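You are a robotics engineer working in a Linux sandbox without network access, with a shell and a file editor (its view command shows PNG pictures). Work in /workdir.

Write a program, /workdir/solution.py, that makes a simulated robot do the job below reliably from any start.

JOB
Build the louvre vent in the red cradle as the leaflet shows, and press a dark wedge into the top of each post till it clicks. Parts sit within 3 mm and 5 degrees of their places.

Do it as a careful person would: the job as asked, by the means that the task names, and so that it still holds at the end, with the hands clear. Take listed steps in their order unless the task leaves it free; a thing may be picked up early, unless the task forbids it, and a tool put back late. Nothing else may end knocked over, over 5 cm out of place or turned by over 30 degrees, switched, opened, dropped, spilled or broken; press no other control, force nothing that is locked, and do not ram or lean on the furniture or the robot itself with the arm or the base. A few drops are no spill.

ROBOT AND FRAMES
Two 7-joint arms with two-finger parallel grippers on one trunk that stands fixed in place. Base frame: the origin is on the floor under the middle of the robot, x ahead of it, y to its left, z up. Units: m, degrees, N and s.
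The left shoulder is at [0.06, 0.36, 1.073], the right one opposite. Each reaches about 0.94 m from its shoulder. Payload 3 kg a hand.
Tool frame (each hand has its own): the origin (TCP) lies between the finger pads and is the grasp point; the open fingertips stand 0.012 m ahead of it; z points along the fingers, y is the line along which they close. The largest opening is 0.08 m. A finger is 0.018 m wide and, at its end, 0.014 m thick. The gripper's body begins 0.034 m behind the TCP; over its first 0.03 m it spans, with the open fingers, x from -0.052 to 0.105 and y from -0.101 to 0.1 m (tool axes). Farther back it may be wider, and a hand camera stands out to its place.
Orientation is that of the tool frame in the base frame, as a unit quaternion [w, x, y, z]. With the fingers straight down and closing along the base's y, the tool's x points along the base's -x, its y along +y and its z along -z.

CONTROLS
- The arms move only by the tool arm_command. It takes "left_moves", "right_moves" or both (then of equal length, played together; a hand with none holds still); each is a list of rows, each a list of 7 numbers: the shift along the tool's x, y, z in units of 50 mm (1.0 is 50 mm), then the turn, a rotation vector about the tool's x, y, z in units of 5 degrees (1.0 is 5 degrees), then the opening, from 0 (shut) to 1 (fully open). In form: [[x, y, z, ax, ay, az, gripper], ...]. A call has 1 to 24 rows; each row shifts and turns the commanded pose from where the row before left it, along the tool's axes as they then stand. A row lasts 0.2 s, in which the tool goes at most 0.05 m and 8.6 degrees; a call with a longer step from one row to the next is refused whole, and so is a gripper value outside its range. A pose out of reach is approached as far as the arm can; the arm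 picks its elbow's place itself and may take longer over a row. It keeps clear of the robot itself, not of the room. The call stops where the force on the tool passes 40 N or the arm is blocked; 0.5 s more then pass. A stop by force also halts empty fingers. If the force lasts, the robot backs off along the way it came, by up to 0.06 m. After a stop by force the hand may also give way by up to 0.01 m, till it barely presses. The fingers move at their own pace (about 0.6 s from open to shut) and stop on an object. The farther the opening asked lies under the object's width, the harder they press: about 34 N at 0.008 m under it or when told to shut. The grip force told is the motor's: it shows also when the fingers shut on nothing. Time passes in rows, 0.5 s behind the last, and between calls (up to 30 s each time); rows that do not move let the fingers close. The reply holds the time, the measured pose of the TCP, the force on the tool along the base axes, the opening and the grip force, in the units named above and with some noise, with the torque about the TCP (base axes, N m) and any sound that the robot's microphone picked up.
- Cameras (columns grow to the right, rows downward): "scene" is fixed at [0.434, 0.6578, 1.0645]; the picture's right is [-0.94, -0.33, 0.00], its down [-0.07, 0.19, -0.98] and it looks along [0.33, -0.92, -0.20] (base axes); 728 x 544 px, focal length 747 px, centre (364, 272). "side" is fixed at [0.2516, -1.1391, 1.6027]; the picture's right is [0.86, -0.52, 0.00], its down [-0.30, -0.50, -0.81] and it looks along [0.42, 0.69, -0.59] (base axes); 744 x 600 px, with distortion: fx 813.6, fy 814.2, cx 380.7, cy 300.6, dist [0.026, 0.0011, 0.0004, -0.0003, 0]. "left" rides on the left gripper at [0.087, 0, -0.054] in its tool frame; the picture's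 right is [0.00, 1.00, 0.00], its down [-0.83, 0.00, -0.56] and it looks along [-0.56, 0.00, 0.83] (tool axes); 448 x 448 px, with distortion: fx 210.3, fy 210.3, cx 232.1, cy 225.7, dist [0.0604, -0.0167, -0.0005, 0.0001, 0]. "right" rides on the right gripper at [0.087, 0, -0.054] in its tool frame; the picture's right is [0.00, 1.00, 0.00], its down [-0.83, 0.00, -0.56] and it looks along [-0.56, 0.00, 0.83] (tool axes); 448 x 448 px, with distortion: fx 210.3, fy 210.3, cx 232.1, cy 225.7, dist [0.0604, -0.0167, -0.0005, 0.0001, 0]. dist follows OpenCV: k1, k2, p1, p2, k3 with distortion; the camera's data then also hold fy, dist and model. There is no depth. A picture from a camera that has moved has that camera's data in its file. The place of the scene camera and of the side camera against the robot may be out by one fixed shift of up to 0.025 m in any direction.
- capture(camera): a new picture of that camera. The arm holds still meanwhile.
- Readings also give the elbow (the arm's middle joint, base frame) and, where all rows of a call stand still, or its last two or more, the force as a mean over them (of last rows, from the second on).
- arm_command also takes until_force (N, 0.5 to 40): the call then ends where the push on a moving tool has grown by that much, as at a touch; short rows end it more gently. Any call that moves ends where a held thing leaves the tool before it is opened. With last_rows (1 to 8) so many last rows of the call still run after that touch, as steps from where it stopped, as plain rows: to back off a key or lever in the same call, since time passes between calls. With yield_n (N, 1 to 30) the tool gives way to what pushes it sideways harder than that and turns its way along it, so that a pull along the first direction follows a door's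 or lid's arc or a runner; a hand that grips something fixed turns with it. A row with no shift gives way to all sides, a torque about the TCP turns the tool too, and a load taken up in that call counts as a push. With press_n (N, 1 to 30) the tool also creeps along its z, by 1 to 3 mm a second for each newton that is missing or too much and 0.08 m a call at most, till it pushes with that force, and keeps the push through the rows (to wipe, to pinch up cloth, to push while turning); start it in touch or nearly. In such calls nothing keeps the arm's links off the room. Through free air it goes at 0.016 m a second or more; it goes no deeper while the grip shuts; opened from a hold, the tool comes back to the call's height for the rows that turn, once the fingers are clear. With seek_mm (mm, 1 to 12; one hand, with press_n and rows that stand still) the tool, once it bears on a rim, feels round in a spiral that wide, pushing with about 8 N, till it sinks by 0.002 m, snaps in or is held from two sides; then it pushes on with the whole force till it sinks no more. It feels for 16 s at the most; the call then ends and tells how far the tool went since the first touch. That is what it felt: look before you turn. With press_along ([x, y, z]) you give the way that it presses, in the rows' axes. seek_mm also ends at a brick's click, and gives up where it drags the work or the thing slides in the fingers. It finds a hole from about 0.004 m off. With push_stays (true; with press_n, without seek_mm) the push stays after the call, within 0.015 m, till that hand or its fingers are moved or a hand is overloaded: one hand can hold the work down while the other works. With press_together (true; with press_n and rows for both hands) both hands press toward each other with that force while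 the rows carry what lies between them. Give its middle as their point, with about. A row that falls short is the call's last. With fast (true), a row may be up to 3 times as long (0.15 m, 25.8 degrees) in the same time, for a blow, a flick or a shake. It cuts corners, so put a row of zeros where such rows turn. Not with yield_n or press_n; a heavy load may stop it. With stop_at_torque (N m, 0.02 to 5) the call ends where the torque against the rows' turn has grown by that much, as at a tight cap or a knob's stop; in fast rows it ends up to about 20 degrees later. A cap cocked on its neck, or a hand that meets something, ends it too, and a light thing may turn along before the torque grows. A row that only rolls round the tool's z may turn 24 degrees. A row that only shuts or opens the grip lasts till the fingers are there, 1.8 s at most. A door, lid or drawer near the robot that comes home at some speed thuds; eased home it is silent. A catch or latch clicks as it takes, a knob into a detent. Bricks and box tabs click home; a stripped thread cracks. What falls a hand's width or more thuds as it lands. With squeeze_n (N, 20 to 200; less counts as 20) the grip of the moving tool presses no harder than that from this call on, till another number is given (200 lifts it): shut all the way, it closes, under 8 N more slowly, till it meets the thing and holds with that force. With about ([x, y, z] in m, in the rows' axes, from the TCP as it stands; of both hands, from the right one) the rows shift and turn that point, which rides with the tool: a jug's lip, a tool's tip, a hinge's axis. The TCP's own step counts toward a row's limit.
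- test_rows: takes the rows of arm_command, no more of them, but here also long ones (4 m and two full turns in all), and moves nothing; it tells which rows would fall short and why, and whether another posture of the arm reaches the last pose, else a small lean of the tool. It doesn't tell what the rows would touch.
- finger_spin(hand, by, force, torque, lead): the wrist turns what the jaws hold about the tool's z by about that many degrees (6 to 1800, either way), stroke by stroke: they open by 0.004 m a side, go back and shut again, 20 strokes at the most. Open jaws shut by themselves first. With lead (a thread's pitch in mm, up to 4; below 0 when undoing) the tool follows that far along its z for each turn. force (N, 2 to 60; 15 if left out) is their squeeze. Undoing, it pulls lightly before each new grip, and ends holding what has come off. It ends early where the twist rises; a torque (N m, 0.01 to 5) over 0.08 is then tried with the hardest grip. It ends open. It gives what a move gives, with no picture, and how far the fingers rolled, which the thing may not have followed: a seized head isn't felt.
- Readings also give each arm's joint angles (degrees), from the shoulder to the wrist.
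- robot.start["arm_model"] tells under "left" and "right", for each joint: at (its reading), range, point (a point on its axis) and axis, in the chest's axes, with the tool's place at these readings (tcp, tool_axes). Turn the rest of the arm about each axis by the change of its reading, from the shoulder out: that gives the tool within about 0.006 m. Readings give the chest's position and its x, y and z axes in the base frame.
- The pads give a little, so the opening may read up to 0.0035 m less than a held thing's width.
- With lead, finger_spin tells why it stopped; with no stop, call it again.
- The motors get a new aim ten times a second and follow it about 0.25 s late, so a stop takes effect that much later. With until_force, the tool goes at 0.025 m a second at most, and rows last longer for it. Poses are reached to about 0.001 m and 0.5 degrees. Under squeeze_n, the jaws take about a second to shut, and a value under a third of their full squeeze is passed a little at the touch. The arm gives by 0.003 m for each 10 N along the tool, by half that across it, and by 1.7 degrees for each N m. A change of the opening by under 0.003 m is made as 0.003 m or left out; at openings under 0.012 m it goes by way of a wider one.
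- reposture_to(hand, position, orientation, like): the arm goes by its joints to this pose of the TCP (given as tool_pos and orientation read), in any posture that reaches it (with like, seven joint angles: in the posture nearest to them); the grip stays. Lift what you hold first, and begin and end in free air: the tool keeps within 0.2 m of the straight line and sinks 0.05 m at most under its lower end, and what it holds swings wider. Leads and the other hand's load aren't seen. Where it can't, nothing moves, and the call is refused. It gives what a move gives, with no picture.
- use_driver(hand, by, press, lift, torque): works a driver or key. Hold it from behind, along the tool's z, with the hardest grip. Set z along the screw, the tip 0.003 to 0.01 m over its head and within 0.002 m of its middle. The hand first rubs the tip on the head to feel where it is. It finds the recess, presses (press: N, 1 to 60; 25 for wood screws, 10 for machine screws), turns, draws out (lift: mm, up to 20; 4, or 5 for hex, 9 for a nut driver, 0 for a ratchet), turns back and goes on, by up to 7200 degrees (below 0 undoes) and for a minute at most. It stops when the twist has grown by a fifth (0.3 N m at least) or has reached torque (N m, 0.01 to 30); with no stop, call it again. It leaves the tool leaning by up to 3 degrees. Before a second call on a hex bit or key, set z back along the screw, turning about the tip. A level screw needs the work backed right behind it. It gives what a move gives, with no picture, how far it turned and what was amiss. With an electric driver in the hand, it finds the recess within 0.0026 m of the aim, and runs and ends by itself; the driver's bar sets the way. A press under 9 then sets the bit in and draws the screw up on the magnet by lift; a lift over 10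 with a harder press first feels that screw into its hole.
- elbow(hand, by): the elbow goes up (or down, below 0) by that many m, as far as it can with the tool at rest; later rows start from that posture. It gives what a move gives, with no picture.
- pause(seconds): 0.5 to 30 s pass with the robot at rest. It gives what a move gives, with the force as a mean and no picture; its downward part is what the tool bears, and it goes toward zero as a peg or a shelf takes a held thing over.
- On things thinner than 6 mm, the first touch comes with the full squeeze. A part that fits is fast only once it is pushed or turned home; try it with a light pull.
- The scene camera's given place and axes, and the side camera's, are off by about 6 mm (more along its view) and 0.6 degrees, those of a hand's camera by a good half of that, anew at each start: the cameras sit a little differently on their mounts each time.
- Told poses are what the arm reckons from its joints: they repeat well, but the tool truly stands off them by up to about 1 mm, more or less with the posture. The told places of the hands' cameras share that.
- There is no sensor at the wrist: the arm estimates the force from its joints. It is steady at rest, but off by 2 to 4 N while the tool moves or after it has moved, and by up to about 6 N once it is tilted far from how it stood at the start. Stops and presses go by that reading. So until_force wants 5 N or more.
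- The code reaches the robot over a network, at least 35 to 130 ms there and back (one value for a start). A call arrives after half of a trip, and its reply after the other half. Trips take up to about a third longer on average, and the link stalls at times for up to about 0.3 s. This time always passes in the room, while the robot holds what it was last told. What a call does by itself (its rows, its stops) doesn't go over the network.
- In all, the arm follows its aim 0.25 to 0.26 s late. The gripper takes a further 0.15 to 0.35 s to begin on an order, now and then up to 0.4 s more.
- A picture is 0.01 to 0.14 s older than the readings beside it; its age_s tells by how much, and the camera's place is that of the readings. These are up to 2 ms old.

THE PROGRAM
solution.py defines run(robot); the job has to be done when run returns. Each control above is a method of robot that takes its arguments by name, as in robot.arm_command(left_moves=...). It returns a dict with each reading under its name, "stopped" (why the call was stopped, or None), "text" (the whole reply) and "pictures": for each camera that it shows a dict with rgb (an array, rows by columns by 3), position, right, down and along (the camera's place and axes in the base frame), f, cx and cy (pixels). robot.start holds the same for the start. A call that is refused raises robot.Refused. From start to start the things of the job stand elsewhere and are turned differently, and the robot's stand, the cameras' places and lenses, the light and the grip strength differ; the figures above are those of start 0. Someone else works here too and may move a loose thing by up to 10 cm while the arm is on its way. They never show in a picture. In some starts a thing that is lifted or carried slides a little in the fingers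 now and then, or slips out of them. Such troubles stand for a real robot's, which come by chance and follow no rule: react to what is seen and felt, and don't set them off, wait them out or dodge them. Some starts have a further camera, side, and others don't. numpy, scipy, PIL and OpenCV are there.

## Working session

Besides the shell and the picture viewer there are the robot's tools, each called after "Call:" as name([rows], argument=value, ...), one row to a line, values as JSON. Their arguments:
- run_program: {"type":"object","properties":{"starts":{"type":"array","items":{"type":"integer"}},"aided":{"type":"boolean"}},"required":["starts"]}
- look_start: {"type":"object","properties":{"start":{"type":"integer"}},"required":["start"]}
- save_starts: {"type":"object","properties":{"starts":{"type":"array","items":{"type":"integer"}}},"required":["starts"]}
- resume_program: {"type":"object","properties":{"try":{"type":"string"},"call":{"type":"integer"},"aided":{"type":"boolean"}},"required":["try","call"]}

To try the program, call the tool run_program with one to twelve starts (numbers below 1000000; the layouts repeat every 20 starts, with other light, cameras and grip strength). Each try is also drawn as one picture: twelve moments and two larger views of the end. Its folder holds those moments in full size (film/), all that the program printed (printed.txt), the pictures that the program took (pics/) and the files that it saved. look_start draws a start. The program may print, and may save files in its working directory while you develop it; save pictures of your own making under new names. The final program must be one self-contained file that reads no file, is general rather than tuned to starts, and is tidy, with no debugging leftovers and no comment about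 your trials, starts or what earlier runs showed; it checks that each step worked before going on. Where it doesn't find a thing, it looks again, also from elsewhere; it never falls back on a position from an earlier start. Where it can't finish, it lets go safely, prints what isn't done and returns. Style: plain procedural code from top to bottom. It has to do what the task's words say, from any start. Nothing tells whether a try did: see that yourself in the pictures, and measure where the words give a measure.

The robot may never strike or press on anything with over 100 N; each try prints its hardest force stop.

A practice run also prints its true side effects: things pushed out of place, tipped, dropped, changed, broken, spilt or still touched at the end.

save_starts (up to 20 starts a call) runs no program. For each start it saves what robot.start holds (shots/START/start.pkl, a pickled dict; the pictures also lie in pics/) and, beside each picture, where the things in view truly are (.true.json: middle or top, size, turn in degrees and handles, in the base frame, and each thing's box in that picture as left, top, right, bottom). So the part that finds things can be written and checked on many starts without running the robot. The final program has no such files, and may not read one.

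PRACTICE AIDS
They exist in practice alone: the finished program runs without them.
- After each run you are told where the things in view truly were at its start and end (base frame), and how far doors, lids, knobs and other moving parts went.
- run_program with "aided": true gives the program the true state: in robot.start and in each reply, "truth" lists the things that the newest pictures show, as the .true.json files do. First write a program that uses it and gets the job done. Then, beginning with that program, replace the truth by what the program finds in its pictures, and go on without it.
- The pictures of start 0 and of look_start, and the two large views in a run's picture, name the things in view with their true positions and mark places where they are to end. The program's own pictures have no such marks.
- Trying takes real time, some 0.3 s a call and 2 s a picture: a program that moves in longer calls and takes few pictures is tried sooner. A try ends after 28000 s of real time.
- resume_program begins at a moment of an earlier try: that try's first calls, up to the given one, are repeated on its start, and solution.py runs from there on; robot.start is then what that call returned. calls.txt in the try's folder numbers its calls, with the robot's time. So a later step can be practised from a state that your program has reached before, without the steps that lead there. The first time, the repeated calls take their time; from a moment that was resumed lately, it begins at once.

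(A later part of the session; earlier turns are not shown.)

```bash
cd /workdir && cat src/6_job.py
```

```text
# ---------------------------------------------------------------- picking up and seating

# Where a wedge is tried: along the pads, where the camera judges its place least well, and across them.
PECKS = sorted(itertools.product((0, 0.0016, -0.0016, 0.0032, -0.0032), (0, 0.0013, -0.0013)),
               key=lambda place: abs(place[0]) + 1.6 * abs(place[1]))


def pick(robot, name, hand, grip):
    """Take a part with this grip, unless it turns out to lie so differently that a new plan is due."""
    giver = where[name][0] if where[name][0] in hands else None
    height, expected = max(sky(), heights(blocks_of([name]))[1].max() + 0.02), pose_of(name)
    if not giver:
        park(robot, other_than(hand))
    hands[hand]['aperture'] = rate(hand, name, expected, [grip], surroundings(name))[1][0]
    travel(robot, hand, raised(hand, expected @ grip[0], height), height)
    for first in (True, False):
        observe(robot, hand, name, anywhere=first)
        distance, angle = miss(pose_of(name), expected)
        if distance > 0.02 or angle > 15:
            return
        goal = pose_of(name) @ grip[0]
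        hover = raised(hand, goal, heights(blocks_of([name]))[1].max() + 0.015)
        if pose_of(hand)[2, 3] - hover[2, 3] < 0.035:
            break
        move(robot, hand, [at(z=0.03) @ hover, hover])
    if clearance(goal @ bulk_of(hand)[None], surroundings(name))[0] < -0.001:
        setbacks.append((hand, goal))
        return
    up = unit((0, 0, 1) - goal[:3, 1] * goal[2, 1])  # along the pads, so that they pass a tilted part
    move(robot, hand, [frame(0.03 * up) @ goal])
    dip = 0.009 if grip[0][2, 2] > -0.6 and 'rail' not in name else 0
    if creep(robot, hand, [frame(0.022 * up) @ goal, frame(-dip * up) @ goal], 8) and dip:
        move(robot, hand, [at(z=0.0005) @ pose_of(hand)])
    high, opening = (pose_of(hand) - goal)[:3, 3] @ up, hands[hand]['aperture']
    if high < 0.005:
        set_fingers(robot, hand, 0)
    if abs(hands[hand]['opening'] - grip[1]) > 0.003:
        set_fingers(robot, hand, opening)
        move(robot, hand, [frame(0.04 * up) @ pose_of(hand)], pace=0.02)
        setbacks.append((hand, goal))
        if where[name][0] is None:
            lose(name)
        raise Trouble(f'the fingers did not get hold of the {kind(name)}')
    goal = frame(high * (dip > 0) * up) @ goal
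    where[name] = hand, inv(goal) @ pose_of(name)
    hands[hand]['width'] = grip[1]
    if giver:
        set_fingers(robot, giver, hands[giver]['width'] + 0.02)
        move(robot, giver, retreat(pose_of(giver)))
    else:
        move(robot, hand, [at(z=0.01) @ goal, at(z=0.03) @ goal], pace=0.02)


def hold_out(robot, name):
    """Hold a part upright from the side, where the other hand can best take it."""
    hand, held = where[name]
    cost, tool = offering(hand, inv(held), obstacles())
    if np.isfinite(cost):
        park(robot, other_than(hand))
        if miss(pose_of(hand), tool)[1] > 20:  # by way of straight down, so that the wrist bends to the right side
            travel(robot, hand, raised(hand, at(*tool[:3, 3], swing_and_yaw(tool)[1]) @ DOWN, sky()))
        travel(robot, hand, tool)
        observe(robot, hand)


def set_down(robot, name):
    """Lay a held part on the bench where there is room; it has to be looked for afterwards."""
    (hand, held), tool = where[name], DOWN
    if 'rail' in name:  # level along its length; if it is on edge, tilted so that it tips onto its underside
        lean = np.degrees(np.arctan(held[2, 0] / held[0, 0]))
        tool = DOWN @ frame(turn=(-36 * round(held[1, 2]), 0, 0)) @ frame(turn=(0, lean, 0))
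    bulk, middle = bulk_of(hand), tool @ inv(pose_of(hand)) @ middle_of(name)
    tool = at(*-middle[:2, 3], -heights(tool @ bulk)[0].min()) @ tool
    spots = [seat_pose(('bench', i), name) for i in range(len(BENCH_SPOTS))] + origins
    tools = np.array([spot @ at(yaw=yaw) @ tool for spot in spots for yaw in (0, 180, 90, 270)])
    room = np.minimum(clearance(tools[:, None] @ bulk, blocks_of(fixed_things())), 0.04)
    goal = tools[np.argmax(room - 0.002 * strain(hand, tools))]
    park(robot, other_than(hand))
    travel(robot, hand, at(z=0.05) @ goal)
    creep(robot, hand, [at(z=-0.01) @ goal])
    lose(name)
    set_fingers(robot, hand, hands[hand]['width'] + 0.02)
    move(robot, hand, [pose_of(hand) @ at(z=-0.03), raised(hand, pose_of(hand) @ at(z=-0.04), sky())], pace=0.025)


def drag(robot, name, hand, first, last):
    """Press the fingertips on a loose part and draw it along."""
    park(robot, other_than(hand))
    hands[hand]['aperture'] = 0
    travel(robot, hand, raised(hand, first, heights(blocks_of([name]))[1].max() + 0.015))
    creep(robot, hand, [at(z=-0.01) @ first], 6)
    shift, down = at(*(last - first)[:2, 3]), (-first[2, :3]).tolist()
    follow(robot, hand, [shift @ pose_of(hand)], pace=0.006, press_n=7, press_along=down)
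    put(name, None, shift @ pose_of(name))
    lose(name)
    move(robot, hand, [at(z=0.03) @ pose_of(hand)], pace=0.015)


def viewpoint(hand, tool):
    """A pose near the tool's goal from which the hand's camera sees both ends of the cradle past a held rail."""
    eye, bulk, around, cradle = hands[hand]['eye'], bulk_of(hand), obstacles(), pose_of('cradle')
    marks = SHAPES['cradle']['marks']
    ends = moved(cradle, np.concatenate([marks[marks[:, 0] > 0.12], marks[marks[:, 0] < -0.12]]))
    best = -np.inf, tool
    for yaw, x, y, z in itertools.product((0, 90, -90), (-0.04, 0, 0.04, 0.08), (0, -0.14, 0.14), (0, 0.05)):
        pose = cradle @ at(yaw=yaw) @ inv(cradle) @ tool
        pose = raised(hand, frame((pose @ (x, y, 0, 0))[:3] * (1, 1, 0)) @ pose, sky() + z)
        local = moved(inv(pose @ eye), ends)
        seen = abs(local[:, :2]).max(1) < 0.92 * local[:, 2]
        seen &= ~hidden((pose @ eye)[:3, 3], ends, np.concatenate([pose @ bulk, around]))
        shares = [end.mean() for end in np.array_split(seen, 2)]
        worth = min(shares) + sum(shares) / 4 - abs(y) - 2 * z - abs(x) - 0.05 * strain(hand, pose)
        if worth > best[0] and clearance(pose @ bulk[None], around)[0] > 0.012:
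            best = worth, pose
    return best[1]


def feel(robot, hand):
    """Feel round for the hole with the part bearing on its rim."""
    down = (-pose_of(hand)[2, :3]).tolist()
    return note(robot.arm_command(**{hand + '_moves': [[0] * 7] * 5}, press_n=10, seek_mm=3, press_along=down))


def peck(robot, hand, goal, depth):
    """Try a wedge at place after place, since feeling round would turn it in the fingers; whether it went in."""
    across = goal[:3, 1]
    for forth, aside in PECKS:
        aim = frame(forth * np.cross(across, (0, 0, 1)) + aside * across) @ goal
        rise = max(0.001, depth + 0.008 - (pose_of(hand) - goal)[2, 3])
        creep(robot, hand, [at(z=rise) @ pose_of(hand), at(z=depth + 0.008) @ aim, at(z=0.004) @ aim], 6)
        if (pose_of(hand) - goal)[2, 3] < 0.007:
            return True
    return False


def clicked_since(count):
    return any('snap' in sound or 'click' in sound for sound in sounds[count:])


def press_home(robot, hand, since):
    """Press straight down, harder each time, till there is a click."""
    floor = at(z=-0.02) @ pose_of(hand)
    for force in (20, 28, 36):
        if not clicked_since(since):
            follow(robot, hand, [floor], pace=0.002, until_force=force)


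def insert(robot, name, seat, twin, final):
    """Set the held part into a seat and keep hold of it. False if so much has changed that a new plan is due."""
    (hand, held), holder, expected = where[name], seat[0], seat_pose(seat, name)
    depth = 0 if holder == 'bench' else SEATS[kind(holder), kind(name)][1]

    def tool(lift):
        return at(z=lift) @ seat_pose(seat, name) @ twin @ inv(where[name][1])

    def changed():
        distance, angle = miss(inv(where[name][1]), inv(held))
        return miss(seat_pose(seat, name), expected)[0] > 0.02 or distance > 0.006 or angle > 6

    park(robot, other_than(hand))
    travel(robot, hand, viewpoint(hand, tool(0)) if 'rail' in name else raised(hand, tool(0), sky()))
    observe(robot, hand, holder, anywhere=True)
    if changed():
        return False
    if 'rail' in name:
        travel(robot, hand, tool(depth + 0.022))
    elif pose_of(hand)[2, 3] > tool(depth + 0.04)[2, 3]:
        move(robot, hand, [at(z=pose_of(hand)[2, 3] - tool(0)[2, 3] - 0.005) @ tool(0), tool(depth + 0.022)])
    for _ in range(3):
        observe(robot, hand, holder)
        if changed():
            return False
        if kind(name) == 'wedge' and depth:
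            since, entered = len(sounds), peck(robot, hand, tool(0), depth)
            if entered and final:
                press_home(robot, hand, since)
            if entered and clicked_since(since):
                clicked.add(name)
            if name in clicked or entered and not final:
                return True
        else:
            creep(robot, hand, [tool(depth + 0.012), tool(-0.003)])
            if (pose_of(hand) - tool(0))[2, 3] > 0.004 and depth:
                feel(robot, hand)
            observe(robot, hand)
            high = (pose_of(name) - seat_pose(seat, name))[2, 3]
            if high < 0.004 and miss(pose_of(name), seat_pose(seat, name) @ twin)[0] < 0.008:
                return True
        rise = np.clip((tool(depth + 0.022) - pose_of(hand))[2, 3], 0.02, 0.06)
        move(robot, hand, [at(z=rise) @ pose_of(hand)], pace=0.02)
    setbacks.append((hand, tool(0)))
    misfits.append(name)
    if misfits.count(name) % 2 == 0:
        set_down(robot, name)
    raise Trouble(f'the {kind(name)} does not go into its seat')


def release(robot, name, seat, twin, opening):
    hand = where[name][0]
    put(name, None if seat[0] == 'bench' else seat[0], seat_pose(seat, name) @ twin)
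    set_fingers(robot, hand, opening)
    move(robot, hand, [at(z=0.035) @ pose_of(hand)], pace=0.025)
    observe(robot, hand, name)


def is_in(name, seat):
    """Whether a part, as last seen, is well within its tolerance of the seat."""
    if where[name][0] != seat[0]:
        return False
    middle = frame(SHAPES[kind(name)]['marks'].mean(0))
    distance, angle = min((miss(middle_of(name), seat_pose(seat, name) @ twin @ middle) for twin in SYMMETRY),
                          key=itemgetter(1))
    if kind(name) == 'wedge':
        return distance < 0.012
    return distance < 0.0028 and angle < (1.5 if 'rail' in name else 4.5)


def sits(name, seat):
    return is_in(name, seat) and (kind(name) != 'wedge' or name in clicked)


def room_for(name, goal):
    """A racked post that keeps the hands from a loose part, and a spot on the bench where it would not."""
    for post in [other for other in family('rack') if kind(other) == 'post']:
        place = where[post]
        for spot in free_spots(post):
            put(post, None, seat_pose(spot, post))
            helps = np.isfinite(best_grip(name, goal)[0])
            where[post] = place
            if helps:
                return post, spot


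def advance(robot, name, goal):
    """Do the next thing that brings a part nearer to its goal seat."""
    if where[name][0] in hands:
        cost, seat, twin, opening = best_seat(name, goal)
        if np.isfinite(cost):
            if insert(robot, name, seat, twin, seat == goal):
                release(robot, name, seat, twin, opening)
            return
        if 'rail' in name and abs(where[name][1][1, 2]) > 0.5:
            return set_down(robot, name)
        if inv(where[name][1])[2, 2] > -0.6:
            hold_out(robot, name)
    cost, hand, grip = best_grip(name, goal)
    if np.isfinite(cost):
        return pick(robot, name, hand, grip)
    if where[name][0] in hands:
        set_down(robot, name)
    elif where[name][0] is None and (plan := best_drag(name)):
        return drag(robot, name, *plan)
    elif detour := goal[0] != 'bench' and room_for(name, goal):
        for _ in range(5):
            if where[detour[0]][0] is not None:
                advance(robot, *detour)
        return
    if where[name][0] is None:
        lose(name)
    raise Trouble(f'no arm can bring the {kind(name)} to its seat')


# ---------------------------------------------------------------- the job

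STEPS = [('cradle', 'bottom rail'), ('bottom rail', 'slat'), ('bottom rail', 'post'),
         ('bottom rail', 'top rail'), ('top rail', 'wedge')]


def unfilled(holder, part):
    """The holder's seats for this kind of part that are not yet filled, and the parts that are left for them."""
    seats = [(holder, i) for i in range(len(SEATS[holder, part][0]))]
    parts = [name for name in where if kind(name) == part]
    return ([seat for seat in seats if not any(sits(name, seat) for name in parts)],
            [name for name in parts if not any(sits(name, seat) for seat in seats)])


def next_task(goals, parts):
    """The part and the seat to work on: the seat that is hardest to reach, and a loose part before a racked one."""
    return max(min((best_grip(name, goal)[0] - 30 * (where[name][0] is None), name, goal) for name in parts)
               for goal in goals)[1:]


def fill(robot, holder, part):
    """Fill all the holder's seats for this kind of part, hop by hop, and see that each part sits."""
    task, troubles, shaken = None, 0, False
    for _ in range(80):
        try:
            if shaken:
                shaken = False
                back_off(robot)
            for name in load_of('left') + load_of('right'):
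                if name != task[0]:
                    set_down(robot, name)
            for thing in sorted(lost, key=lambda thing: thing not in FIXTURES):
                find(robot, thing, near=(pose_of(thing), 0.4, 85 if thing in FIXTURES else 180))
            goals, parts = unfilled(holder, part)
            if not goals:
                return
            if task is None or task[0] in clicked or task[1] not in goals:
                task = next_task(goals, parts)
            advance(robot, *task)
        except (Trouble, robot.Refused) as trouble:
            print(trouble)
            troubles, shaken = troubles + 1, True
            if not any(load_of(hand) for hand in hands):
                task = None
            if troubles > 10:
                break
    raise Trouble(f'the {part} does not come to sit')


def run(robot):
    start = robot.start
    for hand in ('left', 'right'):
        chest = np.array(start['chest position']) + np.array(start['arm_model'][hand]['point'][1]) @ start['chest axes']
        hands[hand] = {'shoulder': chest, 'aperture': 0.08, 'mount': np.eye(4), 'green': np.zeros(3),
                       'home': list(start[hand + '_joint angles'])}
    note(start)
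    steps = list(STEPS)
    try:
        survey(robot)
        while steps:
            fill(robot, *steps[0])
            del steps[0]
        print('The vent is built.')
    except (Trouble, robot.Refused) as trouble:
        print(f'Not done, because {trouble}:', ', '.join(f'{part} on {holder}' for holder, part in steps))
    for hand in sorted(hands, key=load_of, reverse=True):
        try:
            for name in load_of(hand):
                set_down(robot, name)
            park(robot, hand)
        except (Trouble, robot.Refused) as trouble:
            print(trouble)
```

```bash
cd /workdir && cat src/4_move.py src/5_track.py
```

```text
# ---------------------------------------------------------------- moving and looking

def note(reply):
    """Take over the readings of a reply."""
    for hand, state in hands.items():
        w, x, y, z = reply[hand + '_orientation']
        pose = frame(reply[hand + '_tool_pos'])
        pose[:3, :3] = Rotation.from_quat([x, y, z, w]).as_matrix()
        where[hand] = None, pose
        state['opening'], state['force'] = reply[hand + '_opening'], np.array(reply[hand + '_wrist_force'])
        state['joints'] = reply[hand + '_joint angles']
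    if reply.get('heard'):
        sounds.append(str(reply['heard']))
    for hand, state in hands.items():
        for name in load_of(hand):
            if state['opening'] < max(state['width'] - 0.005, state['width'] / 2):
                lose(name)
                raise Trouble(f'the {kind(name)} has slipped out of the fingers')
    return reply


def lose(name):
    """Note that a thing is not where it was thought to be; it is likely to lie below there."""
    lost.add(name)
    if kind(name) not in (*FIXTURES, 'slat'):
        end_for_end[name] = 0
    if where[name][0] is not None:
        where[name] = None, at(*middle_of(name)[:2, 3], bench['top'])


def other_than(hand):
    return 'left' if hand == 'right' else 'right'


def load_of(hand):
    return family(hand)[1:]


def follow(robot, hand, poses, pace=0.049, **options):
    """Move the tool through the poses; the reply of the last call."""
    rows, last = [], pose_of(hand)
    for pose in poses:
        shift, turn = (inv(last) @ pose)[:3, 3], turn_of(inv(last) @ pose)
        count = int(max(norm(shift) / pace, norm(turn) / 8.5)) + 1
        for i in range(count):
            step = shift @ frame(turn=turn * i / count)[:3, :3]
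            rows.append(np.r_[step / count / 0.05, turn / count / 5, hands[hand]['aperture'] / 0.08].tolist())
        last = pose
    for first in range(0, len(rows), 24):
        reply = note(robot.arm_command(**{hand + '_moves': rows[first:first + 24]}, **options))
        if reply['stopped']:
            break
    return reply


def miss(pose, goal):
    """The distance and the angle between two poses."""
    return norm(pose[:3, 3] - goal[:3, 3]), norm(turn_of(inv(pose) @ goal))


def move(robot, hand, poses, **options):
    """Move through free air to the last of the poses, and check the arrival."""
    for _ in range(2):
        stopped = follow(robot, hand, poses, **options)['stopped']
        if stopped:
            setbacks.append((hand, poses[-1]))
            lost.update({'cradle', 'rack'} & set(where))
            raise Trouble(f'the {hand} hand was stopped: {stopped}')
        distance, angle = miss(pose_of(hand), poses[-1])
        if distance < 0.005 and angle < 2:
            return
        poses = poses[-1:]
    setbacks.append((hand, poses[-1]))
    raise Trouble(f'the {hand} arm fell short')


def creep(robot, hand, poses, force=7):
    """Move slowly through the poses until something is touched; whether it was."""
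    for rest in (poses, poses[-1:], poses[-1:]):
        if follow(robot, hand, rest, pace=0.004, until_force=force)['stopped']:
            return True
        if miss(pose_of(hand), poses[-1])[0] < 0.004:
            break
    return False


def set_fingers(robot, hand, aperture):
    hands[hand]['aperture'] = min(aperture, 0.08)
    return note(robot.arm_command(**{hand + '_moves': [[0, 0, 0, 0, 0, 0, hands[hand]['aperture'] / 0.08]]}))


def bulk_of(hand):
    """The blocks of a hand and its load, in the tool frame."""
    return inv(pose_of(hand)) @ np.concatenate([hand_blocks(hand), blocks_of(load_of(hand))])


def raised(hand, pose, height):
    """The pose lifted until the hand and its load are above the height."""
    return at(z=max(0, height - heights(pose @ bulk_of(hand))[0].min())) @ pose


def swing_and_yaw(pose):
    swing = aimed((0, 0, 0), -pose[:3, 2])
    level = inv(swing) @ pose @ DOWN
    return turn_of(swing), np.degrees(np.arctan2(level[1, 0], level[0, 0]))


def travel(robot, hand, goal, height=0.0):
    """Go up, over everything and down to the goal, turning the way that the last joint allows."""
    start, height = pose_of(hand), max(height, sky())
    (swing, yaw), (last_swing, last_yaw) = swing_and_yaw(start), swing_and_yaw(goal)
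    first, last = raised(hand, start, height), raised(hand, goal, height)
    routes = []
    for turn in (last_yaw - yaw + 180) % 360 - 180 + np.array([0, 360, -360]):
        count = int(max(miss(first, last)[0] / 0.046, np.hypot(turn, norm(last_swing - swing)) / 8)) + 2
        share = np.linspace(0, 1, count)[:, None]
        way = frame(first[:3, 3] + share * (last - first)[:3, 3], swing + share * (last_swing - swing))
        way = way @ frame(turn=(yaw + share * turn) * (0, 0, 1)) @ DOWN
        routes.append((abs(np.diff(posture(hand, way)[2])).max() > 120, count, way))
    way = [raised(hand, pose, height) for pose in min(routes, key=itemgetter(0, 1))[2]]
    leaflet, bulk = blocks_of(name for name in where if name == 'leaflet'), bulk_of(hand)
    for pose in way[1:-1]:
        while posture(hand, pose)[0] > FULL_STRETCH or clearance(pose @ bulk[None], leaflet)[0] < 0.02:
            pose[:2, 3] += 0.005 * unit(hands[hand]['shoulder'][:2] - pose[:2, 3])
    ends = [pose for pose, end in ((way[0], start),) if miss(pose, end)[0] > 0.002]
    move(robot, hand, ends + way[1:] + [goal] * int(miss(way[-1], goal)[0] > 0.002))


def park(robot, hand):
    """Take a hand out of the other's way, and unwind its shoulder if that has turned far."""
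    state = hands[hand]
    rest = at(0.47, state['shoulder'][1] * 1.25, 1.08) @ DOWN
    if miss(pose_of(hand), rest)[0] > 0.03:
        travel(robot, hand, rest)
    if max(abs(state['joints'][0]), abs(state['joints'][2])) > 45:
        unwind(robot, hand, rest)


def unwind(robot, hand, pose):
    """Go to a pose in free air by the joints, in a posture like that at the start."""
    x, y, z, w = Rotation.from_matrix(pose[:3, :3]).as_quat()
    try:
        note(robot.reposture_to(hand=hand, position=pose[:3, 3].tolist(), orientation=[w, x, y, z],
                                like=hands[hand]['home']))
    except robot.Refused:
        note(robot.elbow(hand=hand, by=0.2))


def back_off(robot):
    """Lift both hands clear of everything; an arm whose shoulder or wrist has turned over is unwound at the side."""
    for hand, state in hands.items():
        overturned = abs(state['joints'][0]) > 100 or state['joints'][1] < -45 or abs(state['joints'][4]) > 158
        clear = raised(hand, pose_of(hand), sky())
        if miss(pose_of(hand), clear)[0] > 0.002:
            follow(robot, hand, [clear], pace=0.02)
        if overturned:
            aside = at(0.47, state['shoulder'][1] * 1.25, 1.1) @ DOWN
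            follow(robot, hand, [raised(hand, at(*aside[:2, 3] - clear[:2, 3]) @ clear, sky() + 0.06)])
            unwind(robot, hand, aside)
        else:
            note(robot.elbow(hand=hand, by=0.2))


def look(robot, hand):
    return develop(robot.capture(camera=hand)['pictures'][hand], hand)


# ---------------------------------------------------------------- keeping track of things

PLAIN, SURE, DOUBTFUL, ABSENT = 0.75, 0.62, 0.45, 0.3  # merits of a fit
SEAT_BONUS = {'slat': 0.15, 'post': 0.15, 'wedge': 0.28}  # a fit in a seat is less likely to be chance
LOOKOUTS = [('right', at(0.66, -0.30, 1.12)), ('left', at(0.66, 0.20, 1.12)), ('right', at(0.70, -0.05, 1.06)),
            ('left', at(0.68, 0.42, 1.06)), ('right', at(0.70, -0.50, 1.06)), ('left', at(0.66, 0.05, 1.06, -70)),
            ('right', at(0.66, -0.15, 1.06, 70)), ('left', at(0.56, 0.15, 1.04)), ('right', at(0.56, -0.25, 1.04))]


def track(view, name, anywhere=False):
    """Update a thing that rests on the bench, with all it holds; it may have been shifted. Tell the merit."""
    start = where[name]
    if name in FIXTURES:
        where[name] = None, at(*start[1][:2, 3], bench['top'], turn_of(start[1])[2])
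        worth = best_fit(view, name, middle_of(name), [(0.003, 0.003, 0.001, 0.3, 0.3, 1),
                                                       (0.012, 0.012, 0.001, 0.3, 0.3, 5)])
    elif kind(name) in RESTS:
        worth = fit_loose(view, name, view)
    else:
        worth = best_fit(view, name, middle_of(name), [(0.003, 0.003, 0.003, 2, 2, 2), (0.01, 0.01, 0.008, 6, 6, 6)])
    if worth < SURE or anywhere:
        found, pose = discover(view, name, (start[1], 0.16, 60))
        if found > worth + 0.05:
            worth, where[name] = found, (None, pose)
    if worth < DOUBTFUL:
        where[name] = start
    elif name in FIXTURES:
        bench['top'] += 0.3 * (pose_of(name)[2, 3] - bench['top'])
    return worth


def track_seated(view, name):
    """Update a part that sits in a holder, where it has a little play and may lean."""
    holder, pose = where[name]
    poses = [seat @ twin for seat in SEATS[kind(holder), kind(name)][0] for twin in SYMMETRY]
    where[name] = holder, min(poses, key=lambda seat: norm(seat - pose))
    if 'rail' not in name:
        spreads = [(0.0003, 0.0003, 0.001, 0.7, 0.7, 0.7), (0.001, 0.001, 0.005, 3, 3, 2)]
    elif len(family(name)) > 1:
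        spreads = [(0.0006, 0.0005, 0.0005, 0.3, 0.2, 0.2)]
    else:
        spreads = [(0.0006, 0.0005, 0.0005, 0.3, 0.2, 0.2), (0.002, 0.002, 0.004, 3, 2, 1)]
    return best_fit(view, name, pose_of(name), spreads)


def track_held(view, name):
    """Update a part in the fingers, where it can slide along the pads, mostly downward, and turn on them."""
    pivot, aside = pose_of(where[name][0]), 0.0012 if kind(name) == 'wedge' else 0.005
    twist = 6 if kind(name) == 'slat' else 0.5
    upward = pose_of(name)[:3, 2] @ pivot[:3, :3]
    pivot = pivot @ frame(turn=(0, np.degrees(np.arctan2(upward[0], upward[2])), 0))
    return best_fit(view, name, pivot, [(0.0004, 0.0004, 0.0004, 0.3, 0.6, 0.5), (0.0006, 0.0004, 0.006, 0.3, 0.6, 0.5),
                                        (0.0006, 0.0004, 0.002, 0.3, 3, twist), (aside, 0.0006, 0.006, 0.5, 8, 1)])


def which_end_up(view, name):
    """Weigh up where a stray part's top is: by a post's split tenon, a wedge's thick end or a rail's slots."""
    holder, pose = where[name]
    if holder not in (None, *hands) or end_for_end.get(name, 1) > 0.4:
        end_for_end.pop(name, None)
        return
    marks, middle, shares = SHAPES[kind(name)]['marks'], END_OVER_END[kind(name)][2, 3] / 2, []
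    telling = abs(marks[:, 2] - middle) > middle * (0.85 if kind(name) == 'post' else 0.99)
    if 'rail' in name:
        face_on = abs(line_of_sight(view, name)[:3, 2] @ pose_of(name)[:3, 2]) > 0.5
        telling = (abs(marks[:, :2]) < (0.13, 0.02)).all(1) & face_on
    for turn in (np.eye(4), END_OVER_END[kind(name)]):
        where[name] = holder, pose @ turn
        settle(view, name, middle_of(name), (0.002, 0.002, 0.002, 1, 6 if kind(name) == 'wedge' else 2, 1))
        model = model_of([name])
        model.update(marks=model['marks'][telling], runs=model['runs'][telling])
        share, length, _ = edge_support(view, model, np.eye(4))
        shares.append(share + 4 / (length + 10))  # edges out of sight speak neither for nor against
    evidence = end_for_end[name] + shares[0] - shares[1]
    end_for_end[name] = abs(evidence)
    if evidence >= 0:
        where[name] = holder, pose


def observe(robot, hand, name=None, anywhere=False):
    """Look from where the hand is; update the hand's load, and the named thing with its holders."""
    view = look(robot, hand)
    for part in load_of(hand):
        if track_held(view, part) < ABSENT:
            follow(robot, hand, [pose_of(hand)])
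    chain = [name] if name in where else []
    while chain and where[chain[0]][0] not in (None, *hands):
        chain.insert(0, where[chain[0]][0])
    for thing in chain:
        if where[thing][0] in hands:
            best_fit(view, thing, middle_of(thing), [(0.003, 0.003, 0.003, 1, 1, 1), (0.008, 0.008, 0.008, 5, 5, 5)])
            continue
        if where[thing][0] is None:
            gone = sight(view, thing) > 0.1 and track(view, thing, anywhere) < DOUBTFUL
        else:
            gone = track_seated(view, thing) < ABSENT and len(family(thing)) == 1 and sight(view, thing) > 0.3
        if gone:
            lose(thing)
            raise Trouble(f'the {kind(thing)} is not where it was')
    for part in load_of(hand) + chain[-1:]:
        which_end_up(view, part)
    return view


def view_from(robot, hand, pose):
    park(robot, other_than(hand))
    if not load_of(hand):
        hands[hand]['aperture'] = 0.08
    travel(robot, hand, pose @ DOWN)
    view = observe(robot, hand)
    for name in ('cradle', 'rack'):
        if name in where and name not in lost and sight(view, name) > 0.5:
            track(view, name)
    return view


def overlook(point, side=0):
    """A hand and a pose from which it looks down on a point, or slantwise from one side."""
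    y = np.clip(point[1] + 0.13 * side, -0.6, 0.6)
    return 'left' if y > 0 else 'right', at(np.clip(point[0] - 0.04, 0.5, 0.74), y, sky() + 0.06, -25 * side)


def locate(view, name, near):
    """How well the picture shows the thing where it fits best, loose or in a seat; and that place."""
    start = where[name]
    worth, pose = discover(view, name, near)
    where[name] = None, pose
    options = [(worth * min(1, 0.4 + sight(view, name)), where[name])]
    for seat in free_seats(name):
        put(name, seat[0], seat_pose(seat, name))
        if merit(view, name) > ABSENT / 2 and kind(name) in RESTS:
            options.append((track_seated(view, name) + SEAT_BONUS[kind(name)], where[name]))
    where[name] = start
    return max(options, key=itemgetter(0))


def confirm(robot, name, first, near):
    """Look at a find from a second place, and tell its merit; a small loose part has to fit both pictures."""
    places = [overlook(middle_of(name)[:2, 3], side) for side in (0, 1, -1)]
    apart = [min(0.08, miss(pose @ DOWN @ hands[hand]['eye'], first['camera'])[0]) for hand, pose in places]
    second = view_from(robot, *places[np.argmax(apart)])
    if where[name][0] is not None:
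        return track_seated(second, name) + SEAT_BONUS[kind(name)]
    if kind(name) not in RESTS:
        worth, where[name] = locate(second, name, near)
        return worth
    fit_loose(second, name, first)
    settle(first, name, line_of_sight(second, name), (0.0005, 0.0005, 0.002, 1, 1, 0.5))
    views = first, second
    return 0.1 + np.average([merit(view, name) for view in views], weights=[0.01 + sight(view, name) for view in views])


def find(robot, name, views=(), near=None):
    """Look for a thing in these views, then from place after place."""
    start = where[name]
    lookouts = [] if views else [overlook(pose_of(name)[:2, 3], side) for side in (0, 1, -1)]
    lookouts += LOOKOUTS[len(views):]
    while views or lookouts:
        views = views or [view_from(robot, *lookouts.pop(0))]
        worth, where[name], view = max(((*locate(view, name, near), view) for view in views), key=itemgetter(0))
        if worth > DOUBTFUL and (worth < PLAIN or kind(name) in RESTS and where[name][0] is None):
            worth = confirm(robot, name, view, near)
        if worth > SURE:
            lost.discard(name)
            return
        where[name], views = start, ()
    raise Trouble(f'the {kind(name)} is not to be found')


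def survey(robot):
    """Calibrate both cameras and find the things of the job."""
    views = []
    for hand, pose in LOOKOUTS[:2]:
        for nudge in (at(), at(x=-0.06, z=-0.05), at(x=-0.1, z=-0.1), at(x=0.04, z=-0.1)):
            travel(robot, hand, nudge @ pose @ DOWN)
            view = look(robot, hand)
            if calibrate(view):
                views.append(view)
                break
        else:
            raise Trouble(f"the {hand} hand's camera does not show its fingers")
    bench['front'] = max(front_edge(view) for view in views)
    where['leaflet'] = None, at(x=1, yaw=-90)
    worth, pose = max((discover(view, 'leaflet', (pose_of('leaflet'), 1, 45)) for view in views), key=itemgetter(0))
    where['leaflet'] = None, pose
    if worth < DOUBTFUL:
        del where['leaflet']
    for name in ('cradle', 'rack', 'top rail', 'bottom rail'):
        where[name] = None, np.eye(4)
        lost.add(name)
        for part in ('slat', 'wedge') * (name == 'rack'):
            where.update({f'{part} {i + 1}': ('rack', seat) for i, seat in enumerate(SEATS['rack', part][0])})
        find(robot, name, views)
    bench.update(top=(pose_of('cradle')[2, 3] + pose_of('rack')[2, 3]) / 2, doubt=0.001)
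    for rail in pose_of('bottom rail'), pose_of('top rail'):
        origins.append(at(*rail[:2, 3], bench['top'], turn_of(rail)[2]))
    view = view_from(robot, *overlook(pose_of('rack')[:2, 3]))
    where.update({f'post {i + 1}': ('rack', seat) for i, seat in enumerate(SEATS['rack', 'post'][0])})
    for name in family('rack')[1:]:
        if sight(view, name) > 0.3 and track_seated(view, name) < ABSENT:
            lose(name)
    for name in sorted(lost):
        find(robot, name, [view, *views])
```

```bash
cd /workdir && cat dev/off.py dev/q8.py dev/q9.py; tail -25 runs/035_start323/printed.txt | cut -c1-200; ls runs/035_start323 | tail -12
```

```text
"""offline helpers"""
import pickle,sys,time,glob,json
for _f in sorted(glob.glob('/workdir/src/[1-9]_*.py')): exec(compile(open(_f).read(),_f,'exec'))
np.set_printoptions(precision=2,suppress=True,linewidth=200)
def setup(st):
    where.clear()
    for h in('left','right'):
        q=st[h+'_orientation'];T=frame(st[h+'_tool_pos']);T[:3,:3]=Rotation.from_quat(q[1:]+q[:1]).as_matrix()
        where[h]=None,T;hands[h]=dict(opening=st[h+'_opening'],mount=np.eye(4),green=np.zeros(3),shoulder=np.array([.06,.36 if h=='left' else -.36,1.073]))
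NAMES={'red vent cradle':'cradle','dark bottom rail':'bottom rail','light top rail':'top rail','pale slat':'slat','tenoned post':'post','dark wedge':'wedge','slat rack':'rack'}
def truth_of(s):
    T={}
    for k in(s%20,s%20+100):
        for f in glob.glob(f'/workdir/shots/{k}/pics/*.true.json'):
            for t in json.load(open(f))['things']: T[(t['name'],tuple(np.round(t['centre'],2)))]=t
    out=[]
    for t in T.values():
        if not any(t['name']==u['name'] and norm(np.subtract(t['centre'],u['centre']))<.015 for u in out): out.append(t)
    return out
def world_from(things,flip=0):
    lying=[]
    for t in things:
        k=NAMES.get(t['name']) or ('leaflet' if 'leaflet' in t['name'] else None)
        if k in('cradle','rack','bottom rail','top rail'): where[k]=None,at(*t['centre'][:2],t['centre'][2]-t['size'][2]/2,t['yaw'])
        if k=='leaflet': where[k]=None,at(*t['centre'][:2],.74,t['yaw'])@at(y=-.0965)
        if k=='post' and t['tilt']>20: lying.append(t)
    for k in('slat','post','wedge'):
        for i,seat in enumerate(SEATS['rack',k][0]):
            P=pose_of('rack')@seat
            if k!='post' or any(t['name']=='tenoned post' and t['tilt']<20 and norm(P[:2,3]-t['centre'][:2])<.02 for t in things): where[f'{k} {i+1}']='rack',seat
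    return lying
def overlay(v,names,sc=2):
    im=np.uint8(np.clip(np.maximum(v['light'],0)**(1/2.2),0,255))[...,::-1];im=cv2.resize(im,None,fx=sc,fy=sc,interpolation=cv2.INTER_CUBIC)
    names=[n for n in names if n not in hands]
    if names:
        marks,n,l=outline(v,model_of(names),np.eye(4));ok=v['distance'][(direction_of(n),*cells(v,pixels(v,marks)))]<1.2
        for p,o in zip(pixels(v,marks).T,ok): cv2.circle(im,tuple(np.round((p+.5)*sc-.5).astype(int)),0 if sc<3 else 1,(0,255,255) if o else (255,0,255),-1)
    return im
def replay(run,n):
    w,h,b,c,*l=pickle.load(open(f'{run}/state{n-1:03d}.pkl','rb'));lost.clear();lost.update(*l);clicked.clear();clicked.update(c);where.clear();where.update(w);hands.clear();hands.update(h);bench.update(b)
    pic,hand=pickle.load(open(f'{run}/pic{n:03d}.pkl','rb'));return develop(pic,hand)
def fmt(P): return '[%.4f %.4f %.4f|%s]' % (*P[:3, 3], ' '.join('%.1f' % a for a in turn_of(P)))
exec(open('/workdir/dev/off.py').read())
for run,n in (('032_start303',-1),('032_start303',181),('032_start303',183),('032_start303',197),('032_start306',133),('032_start306',-1),('032_start306',131),('032_start317',110)):
    ns=sorted(int(f[-7:-4]) for f in glob.glob(f'runs/{run}/pic[0-9]*.pkl')); n=ns[-1] if n<0 else min(ns,key=lambda k:abs(k-n))
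    replay('runs/'+run,n); lost.clear()
    for name in where:
        if kind(name)=='slat' and where[name][0] is None:
            t=time.time(); T=touches(name); p=best_drag(name)
            print(run,n,name,np.round(middle_of(name)[:3,3],3),len(T),np.round(min([a[0] for a in T],default=99),1),p and (p[0],fmt(p[1]),np.round(p[1][:3,2],2),np.round((p[2]-p[1])[:3,3],3)),'%.1fs'%(time.time()-t))
exec(open('/workdir/dev/off.py').read())
for run,n,name in (('032_start303',177,'slat 4'),('032_start303',181,'slat 4'),('032_start306',131,'slat 3')):
    ns=sorted(int(f[-7:-4]) for f in glob.glob(f'runs/{run}/pic[0-9]*.pkl')); n=min((k for k in ns if k>n))
    v=replay('runs/'+run,n); lost.clear(); cv2.imwrite(f'/tmp/{run}_{n}.jpg',overlay(v,list(where)))
    part, body, middle, around = pose_of(name), blocks_of([name]), middle_of(name)[:3, 3], obstacles([name]); floor=heights(body)[0].min()
    print(run,n,fmt(part),np.round(part[:3,2],2),floor)
    for heading in range(0,360,20):
        steps = frame(np.arange(56)[:, None] * 0.005 * at(yaw=heading)[:3, 0])
        gaps = clearance(at(z=0.003) @ steps[:, None] @ body, around); climb = np.maximum(min(gaps[0], 0) - gaps, 0)
        free = (np.diff(climb, prepend=0) < 0.002) & (climb < 0.015); b=borne(middle[:2] + steps[:, :2, 3], floor - 0.006, around); steps[:,2,3]=climb
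        k=np.cumprod(free&b).sum()
        print(heading,k,np.cumprod(b).sum(),np.round(gaps[:4]*1e3,1),[round(float(min(rate(h,name,steps[i]@part,SIDE_GRIPS['slat'],around)[0].min() for h in hands)),1) for i in range(0,k,3)][:10])
the slat has slipped out of the fingers
the slat has slipped out of the fingers
no arm can bring the slat to its seat
no arm can bring the slat to its seat
no arm can bring the slat to its seat
no arm can bring the slat to its seat
no arm can bring the slat to its seat
no arm can bring the slat to its seat
no arm can bring the slat to its seat
no arm can bring the slat to its seat
no arm can bring the slat to its seat
Not done, because the slat does not come to sit: slat on bottom rail
v233.jpg
v236.jpg
v241.jpg
v244.jpg
v249.jpg
v252.jpg
v257.jpg
v260.jpg
v265.jpg
v268.jpg
v273.jpg
v276.jpg
```

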